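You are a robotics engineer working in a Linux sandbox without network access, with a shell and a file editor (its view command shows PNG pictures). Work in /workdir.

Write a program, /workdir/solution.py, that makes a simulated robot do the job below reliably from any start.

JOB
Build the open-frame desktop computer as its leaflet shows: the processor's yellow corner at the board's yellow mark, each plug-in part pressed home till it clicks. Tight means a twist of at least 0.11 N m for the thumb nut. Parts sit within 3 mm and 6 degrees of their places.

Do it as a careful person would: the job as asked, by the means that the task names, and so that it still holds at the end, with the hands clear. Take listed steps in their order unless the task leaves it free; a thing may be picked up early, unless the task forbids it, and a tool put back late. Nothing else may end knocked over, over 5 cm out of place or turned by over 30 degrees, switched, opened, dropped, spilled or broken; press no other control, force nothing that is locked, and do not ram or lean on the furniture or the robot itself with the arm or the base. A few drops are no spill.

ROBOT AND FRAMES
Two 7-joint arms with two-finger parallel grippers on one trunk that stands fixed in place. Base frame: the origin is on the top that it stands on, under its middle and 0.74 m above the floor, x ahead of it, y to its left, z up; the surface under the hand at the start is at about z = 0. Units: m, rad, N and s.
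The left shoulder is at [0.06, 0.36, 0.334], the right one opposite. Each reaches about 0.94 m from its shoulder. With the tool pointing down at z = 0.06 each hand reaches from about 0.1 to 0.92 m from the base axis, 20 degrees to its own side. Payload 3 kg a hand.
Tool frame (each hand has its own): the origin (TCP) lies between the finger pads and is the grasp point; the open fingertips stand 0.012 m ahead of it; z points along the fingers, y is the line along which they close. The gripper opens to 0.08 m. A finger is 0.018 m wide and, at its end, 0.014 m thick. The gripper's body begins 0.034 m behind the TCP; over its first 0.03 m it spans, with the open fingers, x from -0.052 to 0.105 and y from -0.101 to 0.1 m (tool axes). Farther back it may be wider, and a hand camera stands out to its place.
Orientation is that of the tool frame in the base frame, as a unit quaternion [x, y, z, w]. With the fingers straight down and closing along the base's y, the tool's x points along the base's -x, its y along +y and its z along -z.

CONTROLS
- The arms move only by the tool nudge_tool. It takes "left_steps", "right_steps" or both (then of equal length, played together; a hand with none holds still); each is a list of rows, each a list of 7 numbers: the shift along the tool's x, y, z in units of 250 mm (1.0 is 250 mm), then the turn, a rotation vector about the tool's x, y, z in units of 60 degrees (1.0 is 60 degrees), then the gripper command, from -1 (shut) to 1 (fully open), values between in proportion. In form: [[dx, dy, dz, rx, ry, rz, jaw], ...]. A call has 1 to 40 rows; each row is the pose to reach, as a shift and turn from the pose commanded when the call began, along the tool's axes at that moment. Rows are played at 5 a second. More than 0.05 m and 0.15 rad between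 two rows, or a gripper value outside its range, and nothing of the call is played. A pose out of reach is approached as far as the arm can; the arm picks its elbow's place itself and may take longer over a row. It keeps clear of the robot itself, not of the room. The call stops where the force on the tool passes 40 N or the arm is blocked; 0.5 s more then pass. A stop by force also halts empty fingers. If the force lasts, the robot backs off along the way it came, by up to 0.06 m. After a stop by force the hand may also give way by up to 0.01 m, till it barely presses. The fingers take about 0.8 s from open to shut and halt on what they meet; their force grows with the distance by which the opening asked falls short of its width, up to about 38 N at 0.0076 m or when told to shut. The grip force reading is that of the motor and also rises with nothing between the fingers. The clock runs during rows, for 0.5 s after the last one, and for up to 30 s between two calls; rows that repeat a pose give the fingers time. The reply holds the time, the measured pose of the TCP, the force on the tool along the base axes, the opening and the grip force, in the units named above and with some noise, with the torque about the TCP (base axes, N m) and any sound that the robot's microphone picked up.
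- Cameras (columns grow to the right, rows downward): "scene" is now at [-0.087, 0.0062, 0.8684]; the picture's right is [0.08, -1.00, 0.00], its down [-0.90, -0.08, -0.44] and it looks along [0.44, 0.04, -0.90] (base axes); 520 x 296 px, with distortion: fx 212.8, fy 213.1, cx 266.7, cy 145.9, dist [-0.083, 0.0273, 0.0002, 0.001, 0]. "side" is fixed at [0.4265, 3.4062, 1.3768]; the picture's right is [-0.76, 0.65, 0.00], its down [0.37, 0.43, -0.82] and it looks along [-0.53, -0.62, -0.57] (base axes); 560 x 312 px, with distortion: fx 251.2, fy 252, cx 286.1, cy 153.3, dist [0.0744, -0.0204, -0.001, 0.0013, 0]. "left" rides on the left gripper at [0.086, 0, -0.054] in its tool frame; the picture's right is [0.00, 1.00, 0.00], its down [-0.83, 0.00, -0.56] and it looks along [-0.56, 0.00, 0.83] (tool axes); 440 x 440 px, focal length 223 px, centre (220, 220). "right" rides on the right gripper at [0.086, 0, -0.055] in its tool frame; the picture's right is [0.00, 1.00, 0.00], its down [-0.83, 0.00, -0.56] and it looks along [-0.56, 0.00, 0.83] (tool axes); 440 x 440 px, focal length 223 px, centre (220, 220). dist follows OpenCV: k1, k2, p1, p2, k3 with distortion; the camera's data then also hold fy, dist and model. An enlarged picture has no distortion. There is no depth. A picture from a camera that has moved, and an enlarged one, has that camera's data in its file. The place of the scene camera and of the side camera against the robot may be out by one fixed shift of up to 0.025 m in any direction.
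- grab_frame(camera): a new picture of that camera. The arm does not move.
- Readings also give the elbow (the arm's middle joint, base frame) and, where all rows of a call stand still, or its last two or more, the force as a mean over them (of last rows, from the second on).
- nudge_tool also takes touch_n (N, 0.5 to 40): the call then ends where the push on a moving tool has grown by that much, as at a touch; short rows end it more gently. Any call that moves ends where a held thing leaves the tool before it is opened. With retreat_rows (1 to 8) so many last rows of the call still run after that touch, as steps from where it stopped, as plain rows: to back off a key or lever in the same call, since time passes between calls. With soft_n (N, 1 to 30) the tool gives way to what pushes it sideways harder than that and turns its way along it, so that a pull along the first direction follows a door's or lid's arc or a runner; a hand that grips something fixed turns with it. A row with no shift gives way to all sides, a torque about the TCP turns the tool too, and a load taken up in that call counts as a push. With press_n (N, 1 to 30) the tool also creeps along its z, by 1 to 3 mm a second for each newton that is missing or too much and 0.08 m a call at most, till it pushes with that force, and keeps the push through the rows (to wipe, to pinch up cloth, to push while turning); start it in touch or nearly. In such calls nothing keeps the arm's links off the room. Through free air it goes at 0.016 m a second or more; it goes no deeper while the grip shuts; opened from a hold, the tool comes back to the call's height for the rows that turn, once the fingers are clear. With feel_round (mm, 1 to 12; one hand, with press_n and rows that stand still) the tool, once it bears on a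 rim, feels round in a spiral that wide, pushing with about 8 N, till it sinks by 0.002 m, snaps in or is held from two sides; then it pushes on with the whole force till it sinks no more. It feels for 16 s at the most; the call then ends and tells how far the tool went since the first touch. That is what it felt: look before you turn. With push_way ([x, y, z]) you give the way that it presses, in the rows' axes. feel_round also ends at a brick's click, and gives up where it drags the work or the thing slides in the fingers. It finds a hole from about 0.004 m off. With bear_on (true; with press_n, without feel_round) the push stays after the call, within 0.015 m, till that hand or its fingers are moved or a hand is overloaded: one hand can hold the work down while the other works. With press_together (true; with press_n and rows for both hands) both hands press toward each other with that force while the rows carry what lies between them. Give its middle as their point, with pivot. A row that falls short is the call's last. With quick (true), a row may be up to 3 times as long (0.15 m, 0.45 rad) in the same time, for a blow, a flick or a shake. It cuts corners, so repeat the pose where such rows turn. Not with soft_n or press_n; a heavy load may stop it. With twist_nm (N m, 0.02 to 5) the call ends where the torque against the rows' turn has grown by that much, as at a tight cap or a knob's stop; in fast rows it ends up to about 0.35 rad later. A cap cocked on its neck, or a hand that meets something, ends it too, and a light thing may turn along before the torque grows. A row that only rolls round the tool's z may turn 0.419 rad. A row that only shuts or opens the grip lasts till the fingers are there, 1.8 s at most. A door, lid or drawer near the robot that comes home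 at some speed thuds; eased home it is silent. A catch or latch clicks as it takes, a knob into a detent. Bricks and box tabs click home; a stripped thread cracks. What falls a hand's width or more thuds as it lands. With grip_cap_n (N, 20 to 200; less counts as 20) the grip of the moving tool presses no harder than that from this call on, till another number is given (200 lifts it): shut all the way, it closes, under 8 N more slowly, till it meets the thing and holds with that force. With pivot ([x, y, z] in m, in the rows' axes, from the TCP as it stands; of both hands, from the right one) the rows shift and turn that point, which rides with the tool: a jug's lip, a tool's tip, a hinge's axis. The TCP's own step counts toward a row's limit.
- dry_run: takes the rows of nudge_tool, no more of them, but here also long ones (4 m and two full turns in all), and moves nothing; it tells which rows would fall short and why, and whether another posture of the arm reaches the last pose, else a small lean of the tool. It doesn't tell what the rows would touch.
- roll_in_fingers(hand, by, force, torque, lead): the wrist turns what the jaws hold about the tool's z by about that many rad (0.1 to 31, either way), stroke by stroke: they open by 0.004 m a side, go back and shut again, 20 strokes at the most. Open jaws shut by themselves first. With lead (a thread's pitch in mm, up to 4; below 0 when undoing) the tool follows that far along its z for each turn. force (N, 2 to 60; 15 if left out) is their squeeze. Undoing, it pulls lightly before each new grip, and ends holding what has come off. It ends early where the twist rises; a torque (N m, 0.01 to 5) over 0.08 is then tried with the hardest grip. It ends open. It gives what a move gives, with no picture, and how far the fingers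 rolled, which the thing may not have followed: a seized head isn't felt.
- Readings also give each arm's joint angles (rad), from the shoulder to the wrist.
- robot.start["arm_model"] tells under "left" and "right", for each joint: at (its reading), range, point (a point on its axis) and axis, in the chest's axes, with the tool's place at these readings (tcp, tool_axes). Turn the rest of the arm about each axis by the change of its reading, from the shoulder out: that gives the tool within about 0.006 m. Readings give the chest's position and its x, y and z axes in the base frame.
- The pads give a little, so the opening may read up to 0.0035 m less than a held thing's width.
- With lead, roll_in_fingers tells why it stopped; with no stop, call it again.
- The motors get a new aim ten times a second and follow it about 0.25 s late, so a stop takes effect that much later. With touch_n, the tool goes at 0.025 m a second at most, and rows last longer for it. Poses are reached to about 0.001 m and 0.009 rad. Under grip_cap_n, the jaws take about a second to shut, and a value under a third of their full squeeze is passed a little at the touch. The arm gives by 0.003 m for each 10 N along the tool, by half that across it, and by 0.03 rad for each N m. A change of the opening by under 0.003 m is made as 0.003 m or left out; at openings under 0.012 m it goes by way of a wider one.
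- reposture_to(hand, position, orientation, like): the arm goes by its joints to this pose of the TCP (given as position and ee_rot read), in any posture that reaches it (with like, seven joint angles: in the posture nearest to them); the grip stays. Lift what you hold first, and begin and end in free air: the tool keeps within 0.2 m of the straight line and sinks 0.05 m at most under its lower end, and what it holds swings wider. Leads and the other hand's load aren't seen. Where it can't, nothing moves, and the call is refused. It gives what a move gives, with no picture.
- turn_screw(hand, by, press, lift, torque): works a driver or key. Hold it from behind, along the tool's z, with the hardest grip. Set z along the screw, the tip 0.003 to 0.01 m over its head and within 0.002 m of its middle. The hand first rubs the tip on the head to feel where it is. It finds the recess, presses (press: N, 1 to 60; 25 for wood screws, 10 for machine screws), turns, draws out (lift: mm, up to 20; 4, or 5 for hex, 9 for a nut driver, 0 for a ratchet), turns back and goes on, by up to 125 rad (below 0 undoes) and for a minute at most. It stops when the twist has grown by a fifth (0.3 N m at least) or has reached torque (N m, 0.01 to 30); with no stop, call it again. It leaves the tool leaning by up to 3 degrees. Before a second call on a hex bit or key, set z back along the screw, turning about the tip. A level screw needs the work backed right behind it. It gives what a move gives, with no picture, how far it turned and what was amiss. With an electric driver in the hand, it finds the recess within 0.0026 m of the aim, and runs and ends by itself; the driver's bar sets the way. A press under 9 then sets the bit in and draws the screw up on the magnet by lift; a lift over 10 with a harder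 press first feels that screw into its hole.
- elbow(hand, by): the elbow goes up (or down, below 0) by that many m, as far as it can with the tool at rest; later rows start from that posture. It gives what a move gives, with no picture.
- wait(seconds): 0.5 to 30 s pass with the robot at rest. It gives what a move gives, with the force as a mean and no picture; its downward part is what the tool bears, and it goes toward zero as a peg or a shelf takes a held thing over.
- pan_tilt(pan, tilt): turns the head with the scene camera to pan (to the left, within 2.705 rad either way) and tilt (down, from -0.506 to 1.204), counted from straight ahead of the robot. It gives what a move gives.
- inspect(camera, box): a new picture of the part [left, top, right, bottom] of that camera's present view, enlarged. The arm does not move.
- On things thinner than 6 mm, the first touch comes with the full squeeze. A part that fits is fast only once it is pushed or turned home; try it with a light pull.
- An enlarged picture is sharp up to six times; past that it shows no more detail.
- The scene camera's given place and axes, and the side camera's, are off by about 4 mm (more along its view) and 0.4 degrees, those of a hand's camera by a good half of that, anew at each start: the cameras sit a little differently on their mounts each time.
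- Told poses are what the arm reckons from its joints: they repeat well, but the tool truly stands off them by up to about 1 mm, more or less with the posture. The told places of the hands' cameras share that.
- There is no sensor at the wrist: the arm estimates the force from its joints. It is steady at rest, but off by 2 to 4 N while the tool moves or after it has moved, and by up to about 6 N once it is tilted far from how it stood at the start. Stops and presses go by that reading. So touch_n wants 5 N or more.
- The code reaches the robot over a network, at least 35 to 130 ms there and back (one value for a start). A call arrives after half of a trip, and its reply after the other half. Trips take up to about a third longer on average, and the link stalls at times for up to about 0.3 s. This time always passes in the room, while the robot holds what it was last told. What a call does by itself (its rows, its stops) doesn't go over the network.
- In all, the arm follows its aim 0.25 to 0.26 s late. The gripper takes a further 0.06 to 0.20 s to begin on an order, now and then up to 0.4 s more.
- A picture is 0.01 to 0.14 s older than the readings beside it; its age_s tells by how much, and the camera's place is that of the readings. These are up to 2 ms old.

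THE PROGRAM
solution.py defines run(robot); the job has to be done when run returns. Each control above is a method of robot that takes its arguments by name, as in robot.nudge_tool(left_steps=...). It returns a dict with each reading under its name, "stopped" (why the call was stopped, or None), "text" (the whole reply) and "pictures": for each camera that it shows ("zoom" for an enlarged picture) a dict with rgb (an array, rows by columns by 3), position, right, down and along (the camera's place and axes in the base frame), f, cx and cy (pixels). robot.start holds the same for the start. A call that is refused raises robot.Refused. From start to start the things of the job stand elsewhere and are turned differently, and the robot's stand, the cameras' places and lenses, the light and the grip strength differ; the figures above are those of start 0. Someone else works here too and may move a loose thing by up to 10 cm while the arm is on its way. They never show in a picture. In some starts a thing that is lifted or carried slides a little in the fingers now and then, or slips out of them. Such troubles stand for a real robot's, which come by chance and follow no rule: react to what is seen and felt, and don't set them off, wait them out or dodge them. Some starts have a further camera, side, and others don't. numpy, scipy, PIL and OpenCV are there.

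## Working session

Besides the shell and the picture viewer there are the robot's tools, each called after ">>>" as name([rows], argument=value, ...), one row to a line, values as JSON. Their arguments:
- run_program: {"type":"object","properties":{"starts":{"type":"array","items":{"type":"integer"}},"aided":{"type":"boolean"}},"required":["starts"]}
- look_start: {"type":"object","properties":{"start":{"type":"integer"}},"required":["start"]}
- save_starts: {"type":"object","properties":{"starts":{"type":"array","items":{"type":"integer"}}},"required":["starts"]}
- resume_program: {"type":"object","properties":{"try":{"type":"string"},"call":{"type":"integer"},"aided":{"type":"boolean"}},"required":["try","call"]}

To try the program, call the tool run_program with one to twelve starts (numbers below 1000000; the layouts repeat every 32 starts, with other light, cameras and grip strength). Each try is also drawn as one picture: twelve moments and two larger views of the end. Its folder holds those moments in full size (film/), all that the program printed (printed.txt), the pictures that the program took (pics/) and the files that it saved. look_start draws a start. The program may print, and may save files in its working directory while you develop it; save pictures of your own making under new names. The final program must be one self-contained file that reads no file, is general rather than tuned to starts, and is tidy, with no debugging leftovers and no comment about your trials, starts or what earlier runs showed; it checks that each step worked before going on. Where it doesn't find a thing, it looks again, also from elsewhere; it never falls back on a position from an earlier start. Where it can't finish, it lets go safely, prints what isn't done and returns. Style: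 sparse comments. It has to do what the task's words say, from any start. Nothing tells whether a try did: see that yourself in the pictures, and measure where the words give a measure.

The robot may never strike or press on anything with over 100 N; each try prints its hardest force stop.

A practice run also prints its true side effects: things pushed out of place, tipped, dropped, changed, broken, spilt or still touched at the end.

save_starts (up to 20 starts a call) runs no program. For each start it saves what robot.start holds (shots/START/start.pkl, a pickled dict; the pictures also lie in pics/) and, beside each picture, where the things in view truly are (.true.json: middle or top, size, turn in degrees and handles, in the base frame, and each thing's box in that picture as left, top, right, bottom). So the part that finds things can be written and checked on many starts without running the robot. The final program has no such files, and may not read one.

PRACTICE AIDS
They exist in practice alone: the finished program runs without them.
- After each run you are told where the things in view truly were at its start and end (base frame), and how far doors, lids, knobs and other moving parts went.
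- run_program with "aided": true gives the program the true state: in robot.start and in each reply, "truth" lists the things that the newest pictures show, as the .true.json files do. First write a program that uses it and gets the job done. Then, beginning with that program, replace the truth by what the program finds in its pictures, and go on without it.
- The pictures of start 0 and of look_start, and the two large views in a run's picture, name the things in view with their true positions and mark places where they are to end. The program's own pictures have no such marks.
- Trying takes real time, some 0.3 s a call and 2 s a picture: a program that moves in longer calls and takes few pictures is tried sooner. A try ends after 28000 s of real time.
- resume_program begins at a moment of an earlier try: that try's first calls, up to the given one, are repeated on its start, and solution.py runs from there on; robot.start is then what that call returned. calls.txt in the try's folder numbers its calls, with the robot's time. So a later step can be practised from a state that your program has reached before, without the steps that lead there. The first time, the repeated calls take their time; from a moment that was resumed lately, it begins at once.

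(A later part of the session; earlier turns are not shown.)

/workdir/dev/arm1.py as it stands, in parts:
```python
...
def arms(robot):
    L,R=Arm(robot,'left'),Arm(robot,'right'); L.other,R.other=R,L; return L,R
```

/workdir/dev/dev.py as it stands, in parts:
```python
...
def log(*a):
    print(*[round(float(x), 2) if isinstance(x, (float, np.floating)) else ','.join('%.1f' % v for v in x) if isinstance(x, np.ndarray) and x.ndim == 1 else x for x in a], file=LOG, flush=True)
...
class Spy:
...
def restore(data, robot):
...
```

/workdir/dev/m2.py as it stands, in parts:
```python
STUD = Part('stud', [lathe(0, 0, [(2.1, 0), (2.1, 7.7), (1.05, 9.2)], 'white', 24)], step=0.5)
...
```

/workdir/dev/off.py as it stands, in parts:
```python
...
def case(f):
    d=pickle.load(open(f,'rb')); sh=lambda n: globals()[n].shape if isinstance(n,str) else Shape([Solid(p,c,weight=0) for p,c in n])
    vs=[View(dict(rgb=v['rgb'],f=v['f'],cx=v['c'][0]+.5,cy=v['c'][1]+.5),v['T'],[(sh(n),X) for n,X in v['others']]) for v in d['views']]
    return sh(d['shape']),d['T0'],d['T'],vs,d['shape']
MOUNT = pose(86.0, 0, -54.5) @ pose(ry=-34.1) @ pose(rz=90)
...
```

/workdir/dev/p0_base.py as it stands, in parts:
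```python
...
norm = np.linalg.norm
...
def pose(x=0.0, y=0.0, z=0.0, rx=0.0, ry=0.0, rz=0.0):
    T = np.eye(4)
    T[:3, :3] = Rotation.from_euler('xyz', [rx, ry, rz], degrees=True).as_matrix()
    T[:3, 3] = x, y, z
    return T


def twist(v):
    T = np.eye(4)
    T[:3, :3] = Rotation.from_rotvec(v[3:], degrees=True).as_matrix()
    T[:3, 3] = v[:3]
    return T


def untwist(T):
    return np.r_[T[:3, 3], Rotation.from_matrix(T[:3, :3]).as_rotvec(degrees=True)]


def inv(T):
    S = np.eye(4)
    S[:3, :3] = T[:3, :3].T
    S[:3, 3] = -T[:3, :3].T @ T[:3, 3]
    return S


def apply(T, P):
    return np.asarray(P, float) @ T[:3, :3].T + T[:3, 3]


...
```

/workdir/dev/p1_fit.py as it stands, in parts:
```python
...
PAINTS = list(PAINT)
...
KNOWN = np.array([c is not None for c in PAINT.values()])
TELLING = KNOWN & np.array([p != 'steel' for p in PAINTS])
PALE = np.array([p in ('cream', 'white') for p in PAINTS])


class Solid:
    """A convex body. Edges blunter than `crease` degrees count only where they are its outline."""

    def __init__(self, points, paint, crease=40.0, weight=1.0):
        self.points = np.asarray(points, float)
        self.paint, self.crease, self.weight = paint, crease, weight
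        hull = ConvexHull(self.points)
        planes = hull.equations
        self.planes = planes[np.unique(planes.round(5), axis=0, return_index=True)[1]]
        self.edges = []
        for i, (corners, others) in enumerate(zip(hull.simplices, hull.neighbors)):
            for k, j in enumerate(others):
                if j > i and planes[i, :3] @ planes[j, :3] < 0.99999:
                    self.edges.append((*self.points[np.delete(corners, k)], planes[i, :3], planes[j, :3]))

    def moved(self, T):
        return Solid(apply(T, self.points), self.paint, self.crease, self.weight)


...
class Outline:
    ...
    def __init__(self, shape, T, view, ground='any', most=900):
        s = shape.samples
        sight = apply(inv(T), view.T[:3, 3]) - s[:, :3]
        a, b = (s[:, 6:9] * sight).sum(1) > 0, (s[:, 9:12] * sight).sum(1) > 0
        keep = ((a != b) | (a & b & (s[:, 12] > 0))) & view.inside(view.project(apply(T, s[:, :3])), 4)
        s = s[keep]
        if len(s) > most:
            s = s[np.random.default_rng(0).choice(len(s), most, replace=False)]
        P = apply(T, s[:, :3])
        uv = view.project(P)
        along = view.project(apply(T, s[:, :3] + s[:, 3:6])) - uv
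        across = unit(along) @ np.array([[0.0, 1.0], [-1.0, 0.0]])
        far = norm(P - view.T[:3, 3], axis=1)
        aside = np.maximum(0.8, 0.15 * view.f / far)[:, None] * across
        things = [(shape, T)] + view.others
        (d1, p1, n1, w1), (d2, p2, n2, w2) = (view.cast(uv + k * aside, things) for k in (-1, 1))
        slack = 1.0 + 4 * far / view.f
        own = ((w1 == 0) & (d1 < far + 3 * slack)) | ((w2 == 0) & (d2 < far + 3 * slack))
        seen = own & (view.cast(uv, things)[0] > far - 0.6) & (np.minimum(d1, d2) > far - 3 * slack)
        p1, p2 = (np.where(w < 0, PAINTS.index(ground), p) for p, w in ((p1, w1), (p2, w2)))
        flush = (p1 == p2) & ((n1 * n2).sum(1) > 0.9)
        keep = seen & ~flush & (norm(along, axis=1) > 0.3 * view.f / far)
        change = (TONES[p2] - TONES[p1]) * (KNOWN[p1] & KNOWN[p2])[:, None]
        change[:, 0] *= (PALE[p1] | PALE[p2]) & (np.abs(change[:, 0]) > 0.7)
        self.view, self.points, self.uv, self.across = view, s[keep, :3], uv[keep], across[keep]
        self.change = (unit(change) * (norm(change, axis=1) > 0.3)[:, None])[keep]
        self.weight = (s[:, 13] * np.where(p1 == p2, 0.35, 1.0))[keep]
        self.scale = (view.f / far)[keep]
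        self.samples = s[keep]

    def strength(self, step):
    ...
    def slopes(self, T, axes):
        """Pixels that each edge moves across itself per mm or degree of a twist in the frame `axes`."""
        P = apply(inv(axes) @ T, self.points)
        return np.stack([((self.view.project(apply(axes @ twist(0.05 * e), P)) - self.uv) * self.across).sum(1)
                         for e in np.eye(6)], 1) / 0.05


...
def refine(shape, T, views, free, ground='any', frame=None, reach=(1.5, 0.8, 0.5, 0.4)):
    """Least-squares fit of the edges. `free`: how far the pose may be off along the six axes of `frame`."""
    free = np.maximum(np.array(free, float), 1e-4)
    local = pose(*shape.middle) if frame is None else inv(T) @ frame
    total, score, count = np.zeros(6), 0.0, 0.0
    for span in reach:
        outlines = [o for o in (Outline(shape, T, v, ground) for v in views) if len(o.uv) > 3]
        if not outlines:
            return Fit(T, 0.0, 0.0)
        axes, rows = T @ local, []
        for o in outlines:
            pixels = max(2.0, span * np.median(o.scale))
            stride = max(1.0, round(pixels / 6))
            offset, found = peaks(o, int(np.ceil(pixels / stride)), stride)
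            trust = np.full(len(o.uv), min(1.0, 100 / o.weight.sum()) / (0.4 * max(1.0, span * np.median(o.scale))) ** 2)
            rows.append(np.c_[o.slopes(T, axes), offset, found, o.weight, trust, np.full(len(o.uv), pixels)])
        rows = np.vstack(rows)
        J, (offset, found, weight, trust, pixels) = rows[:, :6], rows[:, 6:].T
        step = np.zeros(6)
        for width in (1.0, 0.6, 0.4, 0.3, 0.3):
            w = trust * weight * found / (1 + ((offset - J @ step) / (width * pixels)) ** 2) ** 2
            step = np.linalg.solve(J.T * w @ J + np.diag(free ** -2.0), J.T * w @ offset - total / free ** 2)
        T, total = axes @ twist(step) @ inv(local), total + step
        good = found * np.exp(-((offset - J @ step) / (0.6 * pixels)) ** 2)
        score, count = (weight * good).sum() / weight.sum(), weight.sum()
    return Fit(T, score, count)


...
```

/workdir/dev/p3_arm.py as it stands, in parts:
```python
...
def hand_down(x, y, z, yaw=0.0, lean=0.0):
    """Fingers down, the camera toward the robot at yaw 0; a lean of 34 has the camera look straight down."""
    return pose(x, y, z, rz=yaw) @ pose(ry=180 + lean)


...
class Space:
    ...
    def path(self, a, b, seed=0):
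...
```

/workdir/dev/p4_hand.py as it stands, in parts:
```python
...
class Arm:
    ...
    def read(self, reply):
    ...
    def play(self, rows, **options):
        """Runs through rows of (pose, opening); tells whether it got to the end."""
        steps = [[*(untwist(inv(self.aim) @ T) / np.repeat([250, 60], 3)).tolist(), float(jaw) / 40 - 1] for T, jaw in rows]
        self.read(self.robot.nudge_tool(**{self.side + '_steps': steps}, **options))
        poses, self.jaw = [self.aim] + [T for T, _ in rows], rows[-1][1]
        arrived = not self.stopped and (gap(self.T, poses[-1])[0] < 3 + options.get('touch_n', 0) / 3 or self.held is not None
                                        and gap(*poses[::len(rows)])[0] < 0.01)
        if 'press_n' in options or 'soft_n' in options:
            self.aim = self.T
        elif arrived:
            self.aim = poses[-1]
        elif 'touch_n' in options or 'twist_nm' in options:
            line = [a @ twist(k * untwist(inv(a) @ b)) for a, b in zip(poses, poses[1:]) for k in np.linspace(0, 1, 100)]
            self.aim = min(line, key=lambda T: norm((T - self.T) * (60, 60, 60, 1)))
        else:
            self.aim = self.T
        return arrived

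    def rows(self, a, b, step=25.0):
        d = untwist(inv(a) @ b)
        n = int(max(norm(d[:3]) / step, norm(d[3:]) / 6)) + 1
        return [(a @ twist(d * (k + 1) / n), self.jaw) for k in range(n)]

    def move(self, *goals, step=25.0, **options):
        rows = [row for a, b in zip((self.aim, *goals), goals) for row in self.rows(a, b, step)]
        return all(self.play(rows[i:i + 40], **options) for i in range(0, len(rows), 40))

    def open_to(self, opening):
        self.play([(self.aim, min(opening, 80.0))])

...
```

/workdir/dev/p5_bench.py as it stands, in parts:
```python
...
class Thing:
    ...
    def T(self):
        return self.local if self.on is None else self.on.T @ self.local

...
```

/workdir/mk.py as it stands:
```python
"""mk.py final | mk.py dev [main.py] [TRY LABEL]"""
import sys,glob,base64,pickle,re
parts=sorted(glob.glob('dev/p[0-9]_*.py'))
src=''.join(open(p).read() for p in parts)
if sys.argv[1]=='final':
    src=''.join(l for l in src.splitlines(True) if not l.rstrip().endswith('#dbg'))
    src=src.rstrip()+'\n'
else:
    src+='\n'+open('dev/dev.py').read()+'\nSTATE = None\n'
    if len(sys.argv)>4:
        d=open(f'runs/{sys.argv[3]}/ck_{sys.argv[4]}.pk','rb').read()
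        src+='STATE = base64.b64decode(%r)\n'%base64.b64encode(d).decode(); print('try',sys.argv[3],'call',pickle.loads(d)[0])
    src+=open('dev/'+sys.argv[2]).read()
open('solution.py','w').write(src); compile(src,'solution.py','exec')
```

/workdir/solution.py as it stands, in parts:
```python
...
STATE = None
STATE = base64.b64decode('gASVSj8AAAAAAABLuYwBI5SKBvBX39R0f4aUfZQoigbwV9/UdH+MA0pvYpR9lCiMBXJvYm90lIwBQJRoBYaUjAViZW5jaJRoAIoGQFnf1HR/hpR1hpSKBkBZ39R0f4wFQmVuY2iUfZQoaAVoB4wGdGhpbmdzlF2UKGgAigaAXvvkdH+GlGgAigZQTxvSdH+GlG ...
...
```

```bash
cd /workdir && cut -c1-300 runs/021_start0/log.txt | grep -v "^#.*w [0-9.]* $"
```

```text
stud 0.82 -0.2,1.3,-0.0,-0.0,-0.0,-0.0
offset 0.1,0.3,10.6,-0.1,0.2,0.1
#190 nudge_tool {'touch_n': 6} z 49.4 F 0.2,-0.1,1.7 Mz 0.03 w 14.1 stopped in row 9 (left hand): TOUCH (on line)
offset -0.4,0.2,4.1,-0.1,0.2,0.1
nut seen 0.8 -0.3,-0.0,4.5 tool z 49.73 yaw 148.93
[(-90, np.float64(-3.3)), (-80, np.float64(-3.4)), (-70, np.float64(-3.4)), (-60, np.float64(-3.4)), (-50, np.float64(-3.4)), (-40, np.float64(-3.4)), (-30, np.float64(-2.8)), (-20, np.float64(-0.1)), (-10, np.float64(2.1)), (0, np.float64(3.6)), (10, np.float64(3.9)), (20, np.float64(3.9)), (30, np
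-10 70
stroke 0 total 80 m0 0.10 0.11 yaw 70.2 z 46.5 F 0.9,-1.1,3.1 Mz 0.07 w 14.1 q 0.5,0.5,0.3,2.3,-0.3,0.4,-0.8
nut seen 0.78 -0.9,-0.5,4.5 tool z 46.56 yaw 78.74
stroke 1 total 160 m0 -0.13 0.01 yaw 70.1 z 45.8 F 2.1,-0.2,-0.2 Mz -0.07 w 14.1 q 0.4,0.5,0.3,2.3,-0.3,0.4,-0.8
stroke 2 total 240 m0 0.00 0.03 yaw 70.2 z 46.2 F -0.9,0.1,2.4 Mz 0.09 w 14.4 q 0.5,0.5,0.3,2.3,-0.3,0.4,-0.8
nut seen 0.78 -0.6,-0.5,4.4 tool z 45.46 yaw 78.71
stroke 3 total 320 m0 0.08 0.10 yaw 69.9 z 45.8 F 0.3,1.2,3.0 Mz 0.01 w 15.2 q 0.4,0.5,0.3,2.3,-0.3,0.4,-0.8
stroke 4 total 400 m0 0.02 -0.05 yaw 70.0 z 45.9 F 0.3,0.1,2.3 Mz -0.01 w 14.8 q 0.4,0.5,0.3,2.3,-0.3,0.4,-0.8
nut seen 0.77 -0.8,-0.5,4.1 tool z 45.76 yaw 78.83
stroke 5 total 480 m0 0.08 0.10 yaw 70.3 z 46.1 F 0.0,0.1,2.0 Mz 0.11 w 14.1 q 0.5,0.5,0.3,2.3,-0.3,0.4,-0.8
stroke 6 total 560 m0 0.15 0.09 yaw 70.0 z 45.8 F 0.1,1.4,3.2 Mz -0.03 w 14.4 q 0.5,0.5,0.3,2.3,-0.3,0.4,-0.8
nut seen 0.4 -0.3,-0.1,3.7 tool z 46.03 yaw 78.84
stroke 7 total 640 m0 0.02 0.02 yaw 70.1 z 46.0 F -0.1,1.0,2.7 Mz 0.12 w 15.2 q 0.4,0.5,0.3,2.3,-0.3,0.4,-0.8
stroke 8 total 721 m0 0.18 0.16 yaw 70.3 z 46.2 F 0.4,0.5,3.1 Mz -0.07 w 15.2 q 0.4,0.5,0.3,2.3,-0.3,0.4,-0.8
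nut seen 0.36 -0.3,0.0,3.9 tool z 45.77 yaw 79.01
stroke 9 total 801 m0 -0.01 -0.01 yaw 70.1 z 46.1 F -0.2,-0.8,2.2 Mz -0.12 w 14.1 q 0.5,0.5,0.3,2.3,-0.3,0.4,-0.8
stroke 10 total 881 m0 0.02 0.04 yaw 70.3 z 45.9 F 0.1,-1.0,3.1 Mz 0.13 w 14.1 q 0.4,0.5,0.3,2.3,-0.3,0.4,-0.8
nut seen 0.75 -1.0,-0.7,3.1 tool z 45.96 yaw 78.85
stroke 11 total 961 m0 0.02 0.08 yaw 70.1 z 45.9 F 0.8,0.2,3.5 Mz -0.01 w 14.8 q 0.4,0.5,0.3,2.3,-0.3,0.4,-0.8
stroke 12 total 1041 m0 0.11 0.12 yaw 69.9 z 46.0 F -0.3,0.4,1.8 Mz 0.06 w 15.2 q 0.5,0.5,0.3,2.3,-0.3,0.4,-0.8
nut seen 0.77 -0.7,-0.5,2.7 tool z 45.23 yaw 78.83
stroke 13 total 1122 m0 0.04 0.02 yaw 70.3 z 46.0 F 0.3,0.1,3.0 Mz 0.04 w 14.4 q 0.4,0.5,0.3,2.3,-0.3,0.4,-0.8
stroke 14 total 1202 m0 0.08 0.08 yaw 70.3 z 46.2 F 0.0,1.3,4.6 Mz 0.17 w 14.1 q 0.4,0.5,0.3,2.3,-0.3,0.4,-0.8
nut seen 0.74 -0.9,-0.6,2.6 tool z 45.63 yaw 79.05
stroke 15 total 1282 m0 0.07 0.07 yaw 70.0 z 45.8 F 0.1,-1.1,2.4 Mz 0.08 w 14.4 q 0.5,0.5,0.3,2.3,-0.3,0.4,-0.8
stroke 16 total 1362 m0 0.08 0.02 yaw 70.0 z 46.0 F -1.1,0.9,4.1 Mz -0.02 w 15.2 q 0.5,0.5,0.3,2.3,-0.3,0.4,-0.8
nut seen 0.74 -0.6,-0.6,2.3 tool z 45.31 yaw 78.83
stroke 17 total 1442 m0 0.09 0.20 yaw 70.3 z 45.9 F -0.4,-0.7,4.0 Mz 0.11 w 14.8 q 0.5,0.5,0.3,2.3,-0.3,0.4,-0.8
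stroke 18 total 1522 m0 0.13 0.20 yaw 70.2 z 45.9 F 0.5,-0.4,1.8 Mz 0.07 w 14.1 q 0.4,0.5,0.3,2.3,-0.3,0.4,-0.8
nut seen 0.75 -0.6,-0.5,1.9 tool z 45.27 yaw 78.62
stroke 19 total 1602 m0 -0.04 0.00 yaw 69.9 z 46.3 F 0.5,0.6,3.1 Mz -0.04 w 14.1 q 0.5,0.5,0.3,2.3,-0.3,0.4,-0.8
stroke 20 total 1682 m0 -0.02 -0.01 yaw 70.1 z 46.1 F 1.5,-0.2,2.3 Mz 0.16 w 14.8 q 0.4,0.5,0.3,2.3,-0.3,0.4,-0.8
nut seen 0.74 -0.5,-0.5,1.6 tool z 45.62 yaw 78.82
stroke 21 total 1763 m0 0.14 0.11 yaw 70.3 z 46.0 F 0.6,1.4,2.7 Mz 0.05 w 14.8 q 0.4,0.5,0.3,2.3,-0.3,0.4,-0.8
stroke 22 total 1843 m0 0.08 0.07 yaw 69.9 z 45.8 F -0.8,0.0,1.5 Mz 0.05 w 14.1 q 0.4,0.5,0.3,2.3,-0.3,0.4,-0.8
nut seen 0.74 -0.6,-0.5,1.2 tool z 46.13 yaw 78.87
stroke 23 total 1923 m0 0.05 0.03 yaw 70.1 z 46.0 F -0.1,-1.3,2.9 Mz 0.17 w 14.1 q 0.5,0.5,0.3,2.3,-0.3,0.4,-0.8
stroke 24 total 2003 m0 -0.04 0.04 yaw 70.1 z 46.1 F -0.9,0.2,3.2 Mz 0.02 w 14.4 q 0.4,0.5,0.3,2.3,-0.3,0.4,-0.8
nut seen 0.73 -0.9,-0.5,1.2 tool z 45.55 yaw 78.81
stroke 25 total 2083 m0 0.02 0.00 yaw 69.9 z 46.1 F 1.0,0.0,3.5 Mz -0.01 w 14.8 q 0.5,0.5,0.3,2.3,-0.3,0.4,-0.8
#312 nudge_tool {'twist_nm': 0.25} z 46.3 F 0.9,0.0,0.5 Mz 0.13 w 14.4 stopped in row 5 (left hand): the torque grew by the amount asked; the commanded pose is now the measured one
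stroke 26 total 2104 m0 -0.16 -0.10 yaw 11.4 z 46.3 F 0.9,0.0,0.5 Mz 0.13 w 14.4 q 0.7,0.5,0.1,2.3,-0.1,0.4,0.1
nut seen 0.74 0.0,-0.3,0.2 tool z 46.58 yaw 137.58
== checkpoint tight call 313 t 479.9 real 211
regrip yaw -10.4 z 46.4 F 1.1,0.0,0.1 Mz 0.13 w 14.4 q 0.7,0.5,0.0,2.3,-0.0,0.4,0.4
creep yaw -8.3 z 46.4 F 0.6,0.2,0.9 Mz 0.06 w 14.4 q 0.7,0.5,0.0,2.3,-0.0,0.4,0.4
creep yaw -6.1 z 46.4 F -0.2,-0.6,0.3 Mz 0.02 w 14.4 q 0.7,0.5,0.0,2.3,-0.0,0.4,0.3
creep yaw -4.3 z 46.4 F 0.6,-0.6,0.7 Mz 0.02 w 14.4 q 0.7,0.5,0.0,2.3,-0.0,0.4,0.3
creep yaw -2.3 z 46.4 F 0.1,0.2,1.0 Mz 0.0 w 14.4 q 0.7,0.5,0.0,2.3,-0.0,0.4,0.3
creep yaw -0.2 z 46.4 F 1.0,0.6,1.1 Mz -0.12 w 14.4 q 0.7,0.5,0.1,2.3,-0.1,0.4,0.3
creep yaw 1.7 z 46.4 F 1.1,-0.3,0.8 Mz -0.17 w 14.4 q 0.7,0.5,0.1,2.3,-0.1,0.4,0.2
creep yaw 3.7 z 46.4 F 1.5,0.0,0.6 Mz 0.0 w 14.4 q 0.7,0.5,0.1,2.3,-0.1,0.4,0.2
creep yaw 6.0 z 46.4 F 1.2,-0.2,0.7 Mz 0.1 w 14.4 q 0.7,0.5,0.1,2.3,-0.1,0.4,0.2
creep yaw 7.7 z 46.4 F 1.6,-0.3,0.5 Mz 0.04 w 14.4 q 0.7,0.5,0.1,2.3,-0.1,0.4,0.1
creep yaw 9.8 z 46.3 F 1.6,0.0,0.7 Mz 0.09 w 14.4 q 0.7,0.5,0.1,2.3,-0.1,0.4,0.1
creep yaw 11.8 z 46.3 F 1.1,-1.1,0.5 Mz 0.11 w 14.4 q 0.7,0.5,0.1,2.3,-0.1,0.4,0.1
creep yaw 13.6 z 46.3 F 1.8,-1.3,0.8 Mz 0.14 w 14.4 q 0.6,0.5,0.1,2.3,-0.1,0.4,0.1
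creep yaw 15.8 z 46.3 F 1.3,-0.7,1.1 Mz -0.03 w 14.4 q 0.6,0.5,0.1,2.3,-0.1,0.4,0.0
creep yaw 17.8 z 46.3 F 1.7,-1.5,1.4 Mz 0.01 w 14.1 q 0.6,0.5,0.1,2.3,-0.1,0.4,0.0
creep yaw 19.6 z 46.3 F 2.3,-1.7,0.7 Mz 0.07 w 14.1 q 0.6,0.5,0.1,2.3,-0.1,0.4,-0.0
creep yaw 21.6 z 46.3 F 1.0,-0.9,1.0 Mz 0.08 w 14.1 q 0.6,0.5,0.1,2.3,-0.1,0.4,-0.1
creep yaw 23.8 z 46.3 F 1.0,-1.1,0.4 Mz 0.08 w 14.1 q 0.6,0.5,0.1,2.3,-0.2,0.4,-0.1
creep yaw 25.6 z 46.3 F 1.4,-1.0,0.6 Mz 0.16 w 14.1 q 0.6,0.5,0.1,2.3,-0.2,0.4,-0.1
creep yaw 27.9 z 46.3 F 0.8,0.0,2.1 Mz 0.14 w 14.1 q 0.6,0.5,0.1,2.3,-0.2,0.4,-0.1
nut seen 0.75 -0.0,-0.5,0.4 tool z 46.74 yaw 120.97
```

```bash
cd /workdir && cat > dev/m3.py <<'E'
def run(robot):
    robot=Spy(robot)
    try:
        job=restore(STATE,robot); b=job.bench; A=b.arms[0]; t=A.held
        p=apply(b.board.T,(76,76,0))
        Z=hand_down(*A.T[:2,3],p[2]+16.5,148.93-180); lo,hi=-10,70
        def truth():
            r=robot.grab_frame(camera='left')
            return [x for x in r['truth'] if x['name']=='thumb nut' and abs(x['centre'][0]-.437)<.01]
        def state(n): log(n,'yaw %.1f'%untwist(inv(Z)@A.T)[5],'z %.1f'%A.T[2,3],'F',A.force,'Mz',A.moment[2],'w',A.width,[(x['centre'][2],x['yaw']) for x in truth()])
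        log(truth())
        for j in range(4):
            A.open_to(20); A.move(Z@pose(rz=lo,z=-.5)); A.open_to(0); state('regrip')
            for a in range(10,81,10):
                A.move(Z@pose(rz=lo+a)); state('creep')
    except Exception: log(traceback.format_exc()); print('EXC')
E
python3 mk.py dev m3.py 021_start0 tight
```

```text
try 021_start0 call 313
```

>>> resume_program(try="021_start0", call=313, aided=true)

```text
start 0: the program ran to its end; ended at 533 s after 81 calls; force stops 0; side effects: pc nut is still touched; picture: runs/022_start0/film.png
truly, at the start (base frame, m): open computer frame middle [0.363, 0.08, 0.019], turned -91.0 degrees; main board middle [0.346, 0.33, 0.036], turned -92.0 degrees; brass spacer middle [0.515, 0.217, 0.007], turned 65.0 degrees; brass spacer middle [0.544, 0.466, 0.007], turned 140.0 degrees; processor middle [0.53, 0.299, 0.002], turned 92.0 degrees; thumb nut middle [0.395, 0.43, 0.005], turned 117.0 degrees; thumb nut middle [0.587, 0.47, 0.005], turned 130.0 degrees; memory module middle [0.396, -0.092, 0.026], turned -90.0 degrees; memory module middle [0.396, -0.13, 0.026], turned -90.0 degrees; graphics card middle [0.158, -0.147, 0.01], turned 89.0 degrees; power module middle [0.421, -0.175, 0.029], turned -90.0 degrees; power button module middle [0.282, -0.291, 0.016], turned -79.0 degrees; drive module middle [0.516, -0.189, 0.007], turned -74.0 degrees; heat sink middle [0.541, 0.085, 0.02], turned -90.0 degrees; cooling fan middle [0.534, -0.063, 0.007], turned -91.0 degrees; computer leaflet middle [0.683, 0.09, 0.133], turned -90.0 degrees
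truly, at the end (base frame, m): open computer frame middle [0.363, 0.079, 0.019], turned -92.0 degrees; main board middle [0.363, 0.079, 0.042], turned -92.0 degrees; processor middle [0.53, 0.299, 0.002], turned 92.0 degrees; thumb nut middle [0.437, 0.001, 0.034], turned -99.0 degrees; memory module middle [0.396, -0.092, 0.026], turned -90.0 degrees; memory module middle [0.396, -0.13, 0.026], turned -90.0 degrees; graphics card middle [0.158, -0.147, 0.01], turned 89.0 degrees; wireless card middle [0.434, -0.265, 0.025], turned -90.0 degrees; boot stick middle [0.386, -0.265, 0.03], turned -90.0 degrees; power module middle [0.421, -0.175, 0.029], turned -90.0 degrees; power button module middle [0.282, -0.291, 0.016], turned -79.0 degrees; drive module middle [0.516, -0.189, 0.007], turned -74.0 degrees; heat sink middle [0.541, 0.085, 0.02], turned -90.0 degrees; cooling fan middle [0.534, -0.063, 0.007], turned -91.0 degrees; processor block middle [0.531, 0.17, 0.007], turned -90.0 degrees; card holder middle [0.361, -0.18, 0.01], turned -90.0 degrees
```

```bash
cd /workdir && cut -c1-400 runs/022_start0/log.txt | grep -v "^#.*w [0-9.]* $"
```

```text
[{'name': 'thumb nut', 'centre': [0.437, 0.002, 0.034], 'size': [0.016, 0.016, 0.01], 'yaw': 12.0, 'tilt': 0, 'foot_top_z': [0.029, 0.039]}]
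regrip yaw -10.2 z 46.9 F 1.7,-0.1,-0.4 Mz 0.04 w 14.4 [(0.034, 11.0)]
creep yaw -0.3 z 46.9 F 0.4,0.3,1.2 Mz 0.08 w 14.4 [(0.034, 1.0)]
creep yaw 9.8 z 46.8 F 1.5,0.4,2.7 Mz 0.01 w 14.1 [(0.034, -10.0)]
creep yaw 19.8 z 46.8 F 0.6,0.0,3.2 Mz 0.01 w 14.1 [(0.034, -20.0)]
creep yaw 29.9 z 46.7 F 1.3,0.1,3.5 Mz 0.05 w 14.1 [(0.034, -31.0)]
creep yaw 40.0 z 46.7 F 2.0,0.3,0.9 Mz 0.03 w 14.1 [(0.034, -41.0)]
creep yaw 49.8 z 46.7 F 0.6,-0.5,0.6 Mz 0.02 w 14.1 [(0.034, -51.0)]
creep yaw 59.6 z 46.6 F 1.6,-1.0,-0.2 Mz 0.06 w 14.1 [(0.034, -62.0)]
creep yaw 69.5 z 46.6 F 0.7,-2.3,-0.1 Mz 0.22 w 14.1 [(0.034, -71.0)]
regrip yaw -10.2 z 47.0 F 1.4,0.5,1.1 Mz 0.07 w 14.8 [(0.034, -72.0)]
creep yaw -0.5 z 46.9 F 0.7,-0.2,3.1 Mz 0.16 w 14.8 [(0.034, -77.0)]
creep yaw 10.0 z 46.8 F 0.5,-1.3,1.8 Mz 0.15 w 14.4 [(0.034, -77.0)]
creep yaw 19.9 z 46.7 F 1.8,-3.6,-0.3 Mz 0.02 w 14.1 [(0.034, -77.0)]
creep yaw 29.6 z 46.6 F -0.8,-1.3,1.4 Mz 0.2 w 14.1 [(0.034, -81.0)]
creep yaw 39.2 z 46.6 F -0.6,-1.0,0.7 Mz 0.28 w 14.1 [(0.034, -89.0)]
creep yaw 49.5 z 46.6 F 0.0,-0.8,1.8 Mz 0.18 w 14.1 [(0.034, -95.0)]
creep yaw 59.3 z 46.6 F 0.4,-0.5,-0.3 Mz 0.27 w 14.8 [(0.034, -95.0)]
creep yaw 69.8 z 46.7 F -2.7,-0.4,1.0 Mz 0.03 w 14.8 [(0.034, -95.0)]
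regrip yaw -10.2 z 46.6 F 1.4,-1.1,-0.1 Mz -0.21 w 14.1 [(0.034, -95.0)]
creep yaw -0.7 z 46.6 F 0.1,-1.0,-0.2 Mz 0.2 w 14.1 [(0.034, -95.0)]
creep yaw 9.3 z 46.6 F 1.1,-1.5,1.0 Mz 0.11 w 14.4 [(0.034, -97.0)]
creep yaw 19.8 z 46.6 F 0.5,-1.1,0.3 Mz 0.22 w 14.8 [(0.034, -97.0)]
creep yaw 29.9 z 46.6 F 1.8,-1.0,-0.1 Mz 0.02 w 14.4 [(0.034, -97.0)]
creep yaw 39.8 z 46.6 F 1.2,-0.4,1.5 Mz -0.01 w 14.1 [(0.034, -97.0)]
creep yaw 49.4 z 46.6 F -0.3,-1.0,0.3 Mz 0.2 w 14.1 [(0.034, -98.0)]
creep yaw 59.7 z 46.6 F 1.8,-1.1,-1.3 Mz 0.09 w 14.4 [(0.034, -98.0)]
creep yaw 69.5 z 46.6 F 0.8,0.2,-0.5 Mz -0.04 w 14.8 [(0.034, -98.0)]
regrip yaw -10.0 z 46.8 F 1.1,-1.3,0.2 Mz -0.11 w 14.4 [(0.034, -98.0)]
creep yaw -0.3 z 46.8 F -0.8,-0.2,3.4 Mz 0.18 w 14.1 [(0.034, -98.0)]
creep yaw 9.6 z 46.7 F 3.2,-2.0,0.6 Mz 0.23 w 14.4 [(0.034, -98.0)]
creep yaw 19.6 z 46.6 F 1.0,0.2,0.5 Mz 0.18 w 14.8 [(0.034, -98.0)]
creep yaw 29.7 z 46.6 F 0.2,-0.7,-0.6 Mz -0.02 w 14.4 [(0.034, -98.0)]
creep yaw 40.0 z 46.6 F 0.7,-0.4,0.4 Mz -0.21 w 14.1 [(0.034, -98.0)]
creep yaw 49.3 z 46.6 F 0.8,-0.3,1.1 Mz 0.48 w 14.1 [(0.034, -98.0)]
creep yaw 59.4 z 46.6 F -0.3,-0.1,0.1 Mz 0.29 w 14.4 [(0.034, -99.0)]
creep yaw 69.8 z 46.6 F 2.3,-0.4,0.7 Mz 0.28 w 14.8 [(0.034, -99.0)]
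```

```bash
cd /workdir && python3 - <<'E'
s=open('dev/m3.py').read()
a=s.index("        for j in range(4):"); b=s.index("    except")
s=s[:a]+'''        for j in range(11):
            A.open_to(20); A.move(Z@pose(rz=30)); state('start')
            r=robot.roll_in_fingers(hand='left',by=.45,lead=.7,torque=0.16,force=30); A.read(r); A.aim=A.T; A.jaw=A.width; state('rolled t %.1f'%r['t'])
'''+s[b:]
open('dev/m3.py','w').write(s)
E
python3 mk.py dev m3.py 021_start0 tight
```

```text
try 021_start0 call 313
```

>>> resume_program(try="021_start0", call=313, aided=true)

```text
start 0: the program ran to its end; ended at 582 s after 56 calls; force stops 0; side effects: none; picture: runs/023_start0/film.png
truly, at the start (base frame, m): open computer frame middle [0.363, 0.08, 0.019], turned -91.0 degrees; main board middle [0.346, 0.33, 0.036], turned -92.0 degrees; brass spacer middle [0.515, 0.217, 0.007], turned 65.0 degrees; brass spacer middle [0.544, 0.466, 0.007], turned 140.0 degrees; processor middle [0.53, 0.299, 0.002], turned 92.0 degrees; thumb nut middle [0.395, 0.43, 0.005], turned 117.0 degrees; thumb nut middle [0.587, 0.47, 0.005], turned 130.0 degrees; memory module middle [0.396, -0.092, 0.026], turned -90.0 degrees; memory module middle [0.396, -0.13, 0.026], turned -90.0 degrees; graphics card middle [0.158, -0.147, 0.01], turned 89.0 degrees; power module middle [0.421, -0.175, 0.029], turned -90.0 degrees; power button module middle [0.282, -0.291, 0.016], turned -79.0 degrees; drive module middle [0.516, -0.189, 0.007], turned -74.0 degrees; heat sink middle [0.541, 0.085, 0.02], turned -90.0 degrees; cooling fan middle [0.534, -0.063, 0.007], turned -91.0 degrees; computer leaflet middle [0.683, 0.09, 0.133], turned -90.0 degrees
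truly, at the end (base frame, m): open computer frame middle [0.363, 0.079, 0.019], turned -92.0 degrees; main board middle [0.363, 0.079, 0.042], turned -92.0 degrees; processor middle [0.53, 0.299, 0.002], turned 92.0 degrees; thumb nut middle [0.437, 0.001, 0.034], turned -84.0 degrees; memory module middle [0.396, -0.092, 0.026], turned -90.0 degrees; memory module middle [0.396, -0.13, 0.026], turned -90.0 degrees; graphics card middle [0.158, -0.147, 0.01], turned 89.0 degrees; wireless card middle [0.434, -0.265, 0.025], turned -90.0 degrees; boot stick middle [0.386, -0.265, 0.03], turned -90.0 degrees; power module middle [0.421, -0.175, 0.029], turned -90.0 degrees; power button module middle [0.282, -0.291, 0.016], turned -79.0 degrees; drive module middle [0.516, -0.189, 0.007], turned -74.0 degrees; heat sink middle [0.541, 0.085, 0.02], turned -90.0 degrees; cooling fan middle [0.534, -0.063, 0.007], turned -91.0 degrees; processor block middle [0.531, 0.17, 0.007], turned -90.0 degrees; card holder middle [0.361, -0.18, 0.01], turned -90.0 degrees
```

```bash
cd /workdir && cut -c1-400 runs/023_start0/log.txt | grep -v "^#.*w [0-9.]* $" | sed "s/{'by.*} z [0-9.]* F [-0-9.,]*//"
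```

```text
[{'name': 'thumb nut', 'centre': [0.437, 0.002, 0.034], 'size': [0.016, 0.016, 0.01], 'yaw': 12.0, 'tilt': 0, 'foot_top_z': [0.029, 0.039]}]
start yaw 30.1 z 46.2 F 0.8,-1.1,-0.4 Mz 0.16 w 19.6 [(0.034, 12.0)]
#318 roll_in_fingers  Mz 0.1 w 24.1 fingers rolled: 0.454 | strokes: 1
rolled t 488.2 yaw 55.7 z 46.1 F 0.5,-0.7,-0.1 Mz 0.1 w 24.1 [(0.034, -16.0)]
start yaw 29.9 z 45.8 F 1.1,-0.8,0.1 Mz 0.03 w 20.0 [(0.034, -16.0)]
#323 roll_in_fingers  Mz 0.11 w 24.8 fingers rolled: 0.454 | strokes: 1
rolled t 496.1 yaw 56.0 z 45.8 F 1.3,-1.5,-0.4 Mz 0.11 w 24.8 [(0.034, -42.0)]
start yaw 29.5 z 45.2 F 0.3,-0.9,0.2 Mz 0.06 w 20.0 [(0.034, -42.0)]
#328 roll_in_fingers  Mz 0.14 w 24.1 fingers rolled: 0.454 | strokes: 1
rolled t 504.2 yaw 55.6 z 45.6 F 0.4,-0.6,0.4 Mz 0.14 w 24.1 [(0.034, -64.0)]
start yaw 30.0 z 45.9 F 0.6,-0.6,0.2 Mz -0.07 w 20.0 [(0.034, -64.0)]
#333 roll_in_fingers  Mz 0.08 w 25.2 fingers rolled: 0.454 | strokes: 1
rolled t 513.5 yaw 55.7 z 46.0 F 0.4,-1.4,-0.1 Mz 0.08 w 25.2 [(0.034, -65.0)]
start yaw 29.9 z 46.3 F 0.5,-0.1,1.2 Mz 0.12 w 20.0 [(0.034, -65.0)]
#338 roll_in_fingers  Mz -0.1 w 24.1 fingers rolled: 0.454 | strokes: 1
rolled t 522.2 yaw 56.0 z 45.6 F 1.2,-0.7,0.2 Mz -0.1 w 24.1 [(0.034, -67.0)]
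start yaw 29.5 z 46.0 F 1.0,-0.4,-0.2 Mz -0.01 w 20.0 [(0.034, -67.0)]
#343 roll_in_fingers  Mz -0.09 w 24.1 fingers rolled: 0.454 | strokes: 1
rolled t 531.0 yaw 55.8 z 46.0 F 0.6,-0.3,0.3 Mz -0.09 w 24.1 [(0.034, -68.0)]
start yaw 30.0 z 45.5 F -0.4,-0.5,-0.5 Mz 0.04 w 20.4 [(0.034, -68.0)]
#348 roll_in_fingers  Mz -0.01 w 24.1 fingers rolled: 0.454 | strokes: 1
rolled t 539.7 yaw 55.7 z 45.6 F 0.8,-1.0,0.6 Mz -0.01 w 24.1 [(0.034, -70.0)]
start yaw 29.9 z 45.8 F -0.1,-0.9,-0.6 Mz 0.02 w 20.4 [(0.034, -70.0)]
#353 roll_in_fingers  Mz 0.03 w 24.4 fingers rolled: 0.454 | strokes: 1
rolled t 548.5 yaw 55.9 z 45.9 F 0.7,-0.8,-0.2 Mz 0.03 w 24.4 [(0.034, -72.0)]
start yaw 29.9 z 45.9 F 0.5,-0.3,-0.5 Mz 0.04 w 20.4 [(0.034, -72.0)]
#358 roll_in_fingers  Mz -0.02 w 24.4 fingers rolled: 0.454 | strokes: 2
rolled t 564.1 yaw 57.3 z 45.8 F 0.9,-1.1,-0.3 Mz -0.02 w 24.4 [(0.034, -75.0)]
start yaw 29.6 z 46.0 F 0.3,-1.2,-0.3 Mz 0.0 w 19.6 [(0.034, -75.0)]
#363 roll_in_fingers  Mz -0.12 w 23.7 fingers rolled: 0.454 | strokes: 1
rolled t 572.6 yaw 55.5 z 45.9 F 0.8,-0.5,-0.4 Mz -0.12 w 23.7 [(0.034, -79.0)]
start yaw 30.3 z 45.3 F 0.8,-0.8,0.0 Mz 0.02 w 19.6 [(0.034, -79.0)]
#368 roll_in_fingers  Mz -0.04 w 23.7 fingers rolled: 0.454 | strokes: 1
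rolled t 581.6 yaw 55.7 z 45.9 F -0.1,-0.7,-0.6 Mz -0.04 w 23.7 [(0.034, -84.0)]
```

```bash
cd /workdir && cat runs/*/full.txt | grep -v "^#\|^t:\|^left_\|^right_\|^chest\|^head pan\|joints allow\|^stops so far\|times; it has" | sed 's/[0-9][0-9.]*/N/g' | sort | uniq -c | sort -rn | cut -c1-330 | head -30; sed -n 880,935p runs/016_start0/full.txt | grep "^#\|right_pos\|out of" | cut -c1-200
```

```text
     60 taken
     21 stopped in row N (left hand): the force on the tool changed by as much as was asked; the commanded pose now lies on the row's line, as far along as the tool got
     15 strokes: N
     15 fingers rolled: N
      9 stopped in row N (right hand): the force on the tool changed by as much as was asked; the commanded pose now lies on the row's line, as far along as the tool got
      3 stopped: the jaws are shut, and hold nothing
      2 stopped in row N (left hand): the torque grew by the amount asked; the commanded pose is now the measured one
      2 stopped in row N (left hand): the force on the tool passed its limit at N N (the readings are from after the stop); the commanded pose is now the measured one
      2 right hand out of reach, approached as far as the arm can: row N (row N: the arm would meet the robot's body; short by N m and N rad)
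      2 left hand out of reach, approached as far as the arm can: row N (row N: joint N, N at its end (N is at the shoulder); short by N m and N rad)
      1 stopped: the grip shut on nothing
right hand out of reach, approached as far as the arm can: row 3 (row 3: the arm would meet the robot's body; short by 0.004 m and 0.0 rad)
#59 inspect {'camera': 'right', 'box': [182.7465206598735, 175.36652813895856, 256.0798539932068, 248.69986147229187]} 
#60 nudge_tool {'right_steps': ([0.0, 0.0, 0.0, 0.0, 0.0, 0.0, -0.3], 1)} 
right_position: [0.1896, 0.2114, 0.084]
#61 nudge_tool {'right_steps': ([0.014, -0.001, 0.263, 0.004, 0.002, 0.001, -0.3], 4), 'touch_n': 7} 
right_position: [0.1893, 0.2112, 0.0797]
right hand out of reach, approached as far as the arm can: row 1 (row 1: the arm would meet the robot's body; short by 0.013 m and 0.0 rad)
```

```bash
cd /workdir
python3 - <<'E'
def sub(f,a,b,c=1):
    s=open(f).read(); assert a in s,(f,a); open(f,'w').write(s.replace(a,b,c))
s=open('dev/p4_hand.py').read()
a=s.index("        poses, self.jaw = [self.aim]"); b=s.index("    def rows(self")
s=s[:a]+'''        poses, self.jaw = [self.aim] + [T for T, _ in rows], rows[-1][1]
        arrived = not self.stopped and 'out of reach' not in self.text
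        if "row's line" in self.text:
            line = [a @ twist(k * untwist(inv(a) @ b)) for a, b in zip(poses, poses[1:]) for k in np.linspace(0, 1, 30)]
            self.aim = min(line, key=lambda T: norm((T - self.T) * (60, 60, 60, 1)))
        else:
            self.aim = poses[-1] if arrived and 'press_n' not in options else self.T
        return arrived

'''+s[b:]
open('dev/p4_hand.py','w').write(s)
# edge bias as a nuisance
sub('dev/p1_fit.py',"        self.samples = s[keep]\n","        self.outward = ((w1 == 0) * 1.0 - (w2 == 0))[keep]\n        self.samples = s[keep]  #dbg\n")
sub('dev/p1_fit.py',"np.c_[o.slopes(T, axes), offset,","np.c_[o.slopes(T, axes), o.outward, offset,")
sub('dev/p1_fit.py',"rows[:, :6], rows[:, 6:].T\n        step = np.zeros(6)","rows[:, :7], rows[:, 7:].T\n        step = np.zeros(7)")
sub('dev/p1_fit.py',"    free = np.maximum(np.array(free, float), 1e-4)\n","    free = np.maximum(np.r_[free, HALO], 1e-4)\n")
sub('dev/p1_fit.py',"total, score, count = np.zeros(6), 0.0, 0.0","total, score, count = np.zeros(7), 0.0, 0.0")
sub('dev/p1_fit.py',"T, total = axes @ twist(step) @ inv(local), total + step","T, total[:6] = axes @ twist(step[:6]) @ inv(local), total[:6] + step[:6]")
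sub('dev/p1_fit.py',"class Solid:","HALO = 0.5  # pixels by which blur may swell or shrink an outline\n\n\nclass Solid:")
sub('dev/p1_fit.py',"for p in PAINTS])\n\n\nHALO","for p in PAINTS])\nHALO")
E
cat > t15.py <<'E'
import sys; sys.path.insert(0,'dev')
from off import *
import off
for f in sorted(glob.glob('runs/017_start0/*_held.pk')+glob.glob('runs/017_start0/*_loc.pk')):
    sh,T0,T,vs,n=case(f); out=[]
    for h in (1e-3,.5,1.5):
        off.HALO=h
        if 'held' in f: ax=vs[0].T@inv(MOUNT); r=refine(sh,T0,vs,(.5,.5,.5,.1,.1,.1),'any',ax); out+=[np.round(untwist(inv(ax)@r.T@inv(T0)@ax)[:3],1),round(r.score,2)]
        else: r=refine(sh,T,vs,(3,3,1,.1,.1,.1),'table'); out+=[np.round(r.T[:3,3]-T[:3,3]*(1,1,0),1),round(r.score,2)]
    print(f[-12:],n,*out)
E
python3 t15.py
```

```text
0/043_loc.pk SPACER [ 0.  -0.   0.5] 0.59 [ 0.  -0.   0.4] 0.59 [ 0.  -0.   0.4] 0.59
0/046_loc.pk SPACER [-0.  -0.   0.8] 0.65 [ 0.  -0.   0.8] 0.66 [ 0.  -0.   0.8] 0.66
/052_held.pk SPACER [-0.6 -0.1  0.3] 0.75 [-0.4 -0.1  0.1] 0.75 [-0.2 -0.1 -0. ] 0.75
/059_held.pk SPACER [ 0.5 -0.  -0.4] 0.8 [ 0.3 -0.  -0.3] 0.81 [ 0.  -0.  -0.1] 0.82
0/070_loc.pk SPACER [-0.2  0.1  0.8] 0.57 [-0.1  0.1  0.5] 0.58 [-0.1  0.  -0.2] 0.6
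0/073_loc.pk SPACER [ 0.  -0.   0.9] 0.58 [ 0.  -0.   0.8] 0.58 [ 0.1 -0.1  0.8] 0.58
/079_held.pk SPACER [ 0.  -0.4  0.2] 0.77 [ 0.1 -0.4  0.2] 0.77 [ 0.1 -0.4  0.1] 0.77
/085_held.pk SPACER [ 0.3 -0.1 -0.1] 0.77 [ 0.2 -0.  -0. ] 0.77 [ 0.1 -0.   0. ] 0.77
0/095_loc.pk SPACER [-0.1 -0.  -0.2] 0.67 [-0.1  0.  -0.3] 0.67 [-0.   0.  -0.5] 0.67
0/098_loc.pk SPACER [ 0.  -0.   0.5] 0.71 [ 0.  -0.   0.5] 0.72 [ 0.  -0.   0.5] 0.72
/103_held.pk SPACER [ 0.2  0.  -0.2] 0.78 [ 0.2  0.  -0.2] 0.77 [ 0.1  0.  -0.1] 0.77
/110_held.pk SPACER [ 0.2 -0.1 -0.1] 0.81 [ 0.1 -0.1 -0. ] 0.81 [ 0.1 -0.1  0. ] 0.81
0/120_loc.pk SPACER [-0.1 -0.   0.4] 0.69 [-0.  -0.   0.2] 0.69 [ 0.  0. -0.] 0.69
0/123_loc.pk SPACER [-0.  -0.   0.8] 0.54 [-0.  -0.   0.9] 0.54 [-0.  -0.   0.9] 0.54
/128_held.pk SPACER [-0.2 -0.2 -0.2] 0.75 [-0.2 -0.2 -0.2] 0.75 [-0.2 -0.2 -0.3] 0.75
/135_held.pk SPACER [ 0.2 -0.1 -0.1] 0.8 [ 0.2 -0.1 -0. ] 0.8 [ 0. -0.  0.] 0.8
0/143_loc.pk BOARD [ 0. -0. 24.] 0.63 [-0.   0.1 24.1] 0.64 [-0.   0.1 24.2] 0.64
0/146_loc.pk BOARD [ 0.  -0.  23.7] 0.56 [ 0.   0.  23.7] 0.56 [ 0.   0.  23.7] 0.56
/152_held.pk BOARD [ 0.2 -0.1  0. ] 0.56 [ 0.3 -0.  -0.1] 0.57 [ 0.3  0.  -0.2] 0.57
/160_held.pk BOARD [ 0.1  0.1 -0.1] 0.62 [ 0.1  0.1 -0.1] 0.62 [ 0.1  0.1 -0.1] 0.62
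0/168_loc.pk NUT [-0.  -0.  -1.4] 0.6 [-0.  -0.  -1.4] 0.6 [ 0.  -0.  -1.5] 0.6
0/171_loc.pk NUT [-0.  -0.   0.4] 0.57 [0.  0.  0.3] 0.58 [0.  0.  0.3] 0.58
/176_held.pk NUT [ 0.2  0.3 -0.6] 0.81 [ 0.1  0.3 -0.5] 0.8 [-0.1  0.3 -0.4] 0.81
/183_held.pk NUT [ 0.2 -0.  -0.1] 0.82 [ 0.1  0.  -0.1] 0.82 [ 0.  0. -0.] 0.82
```

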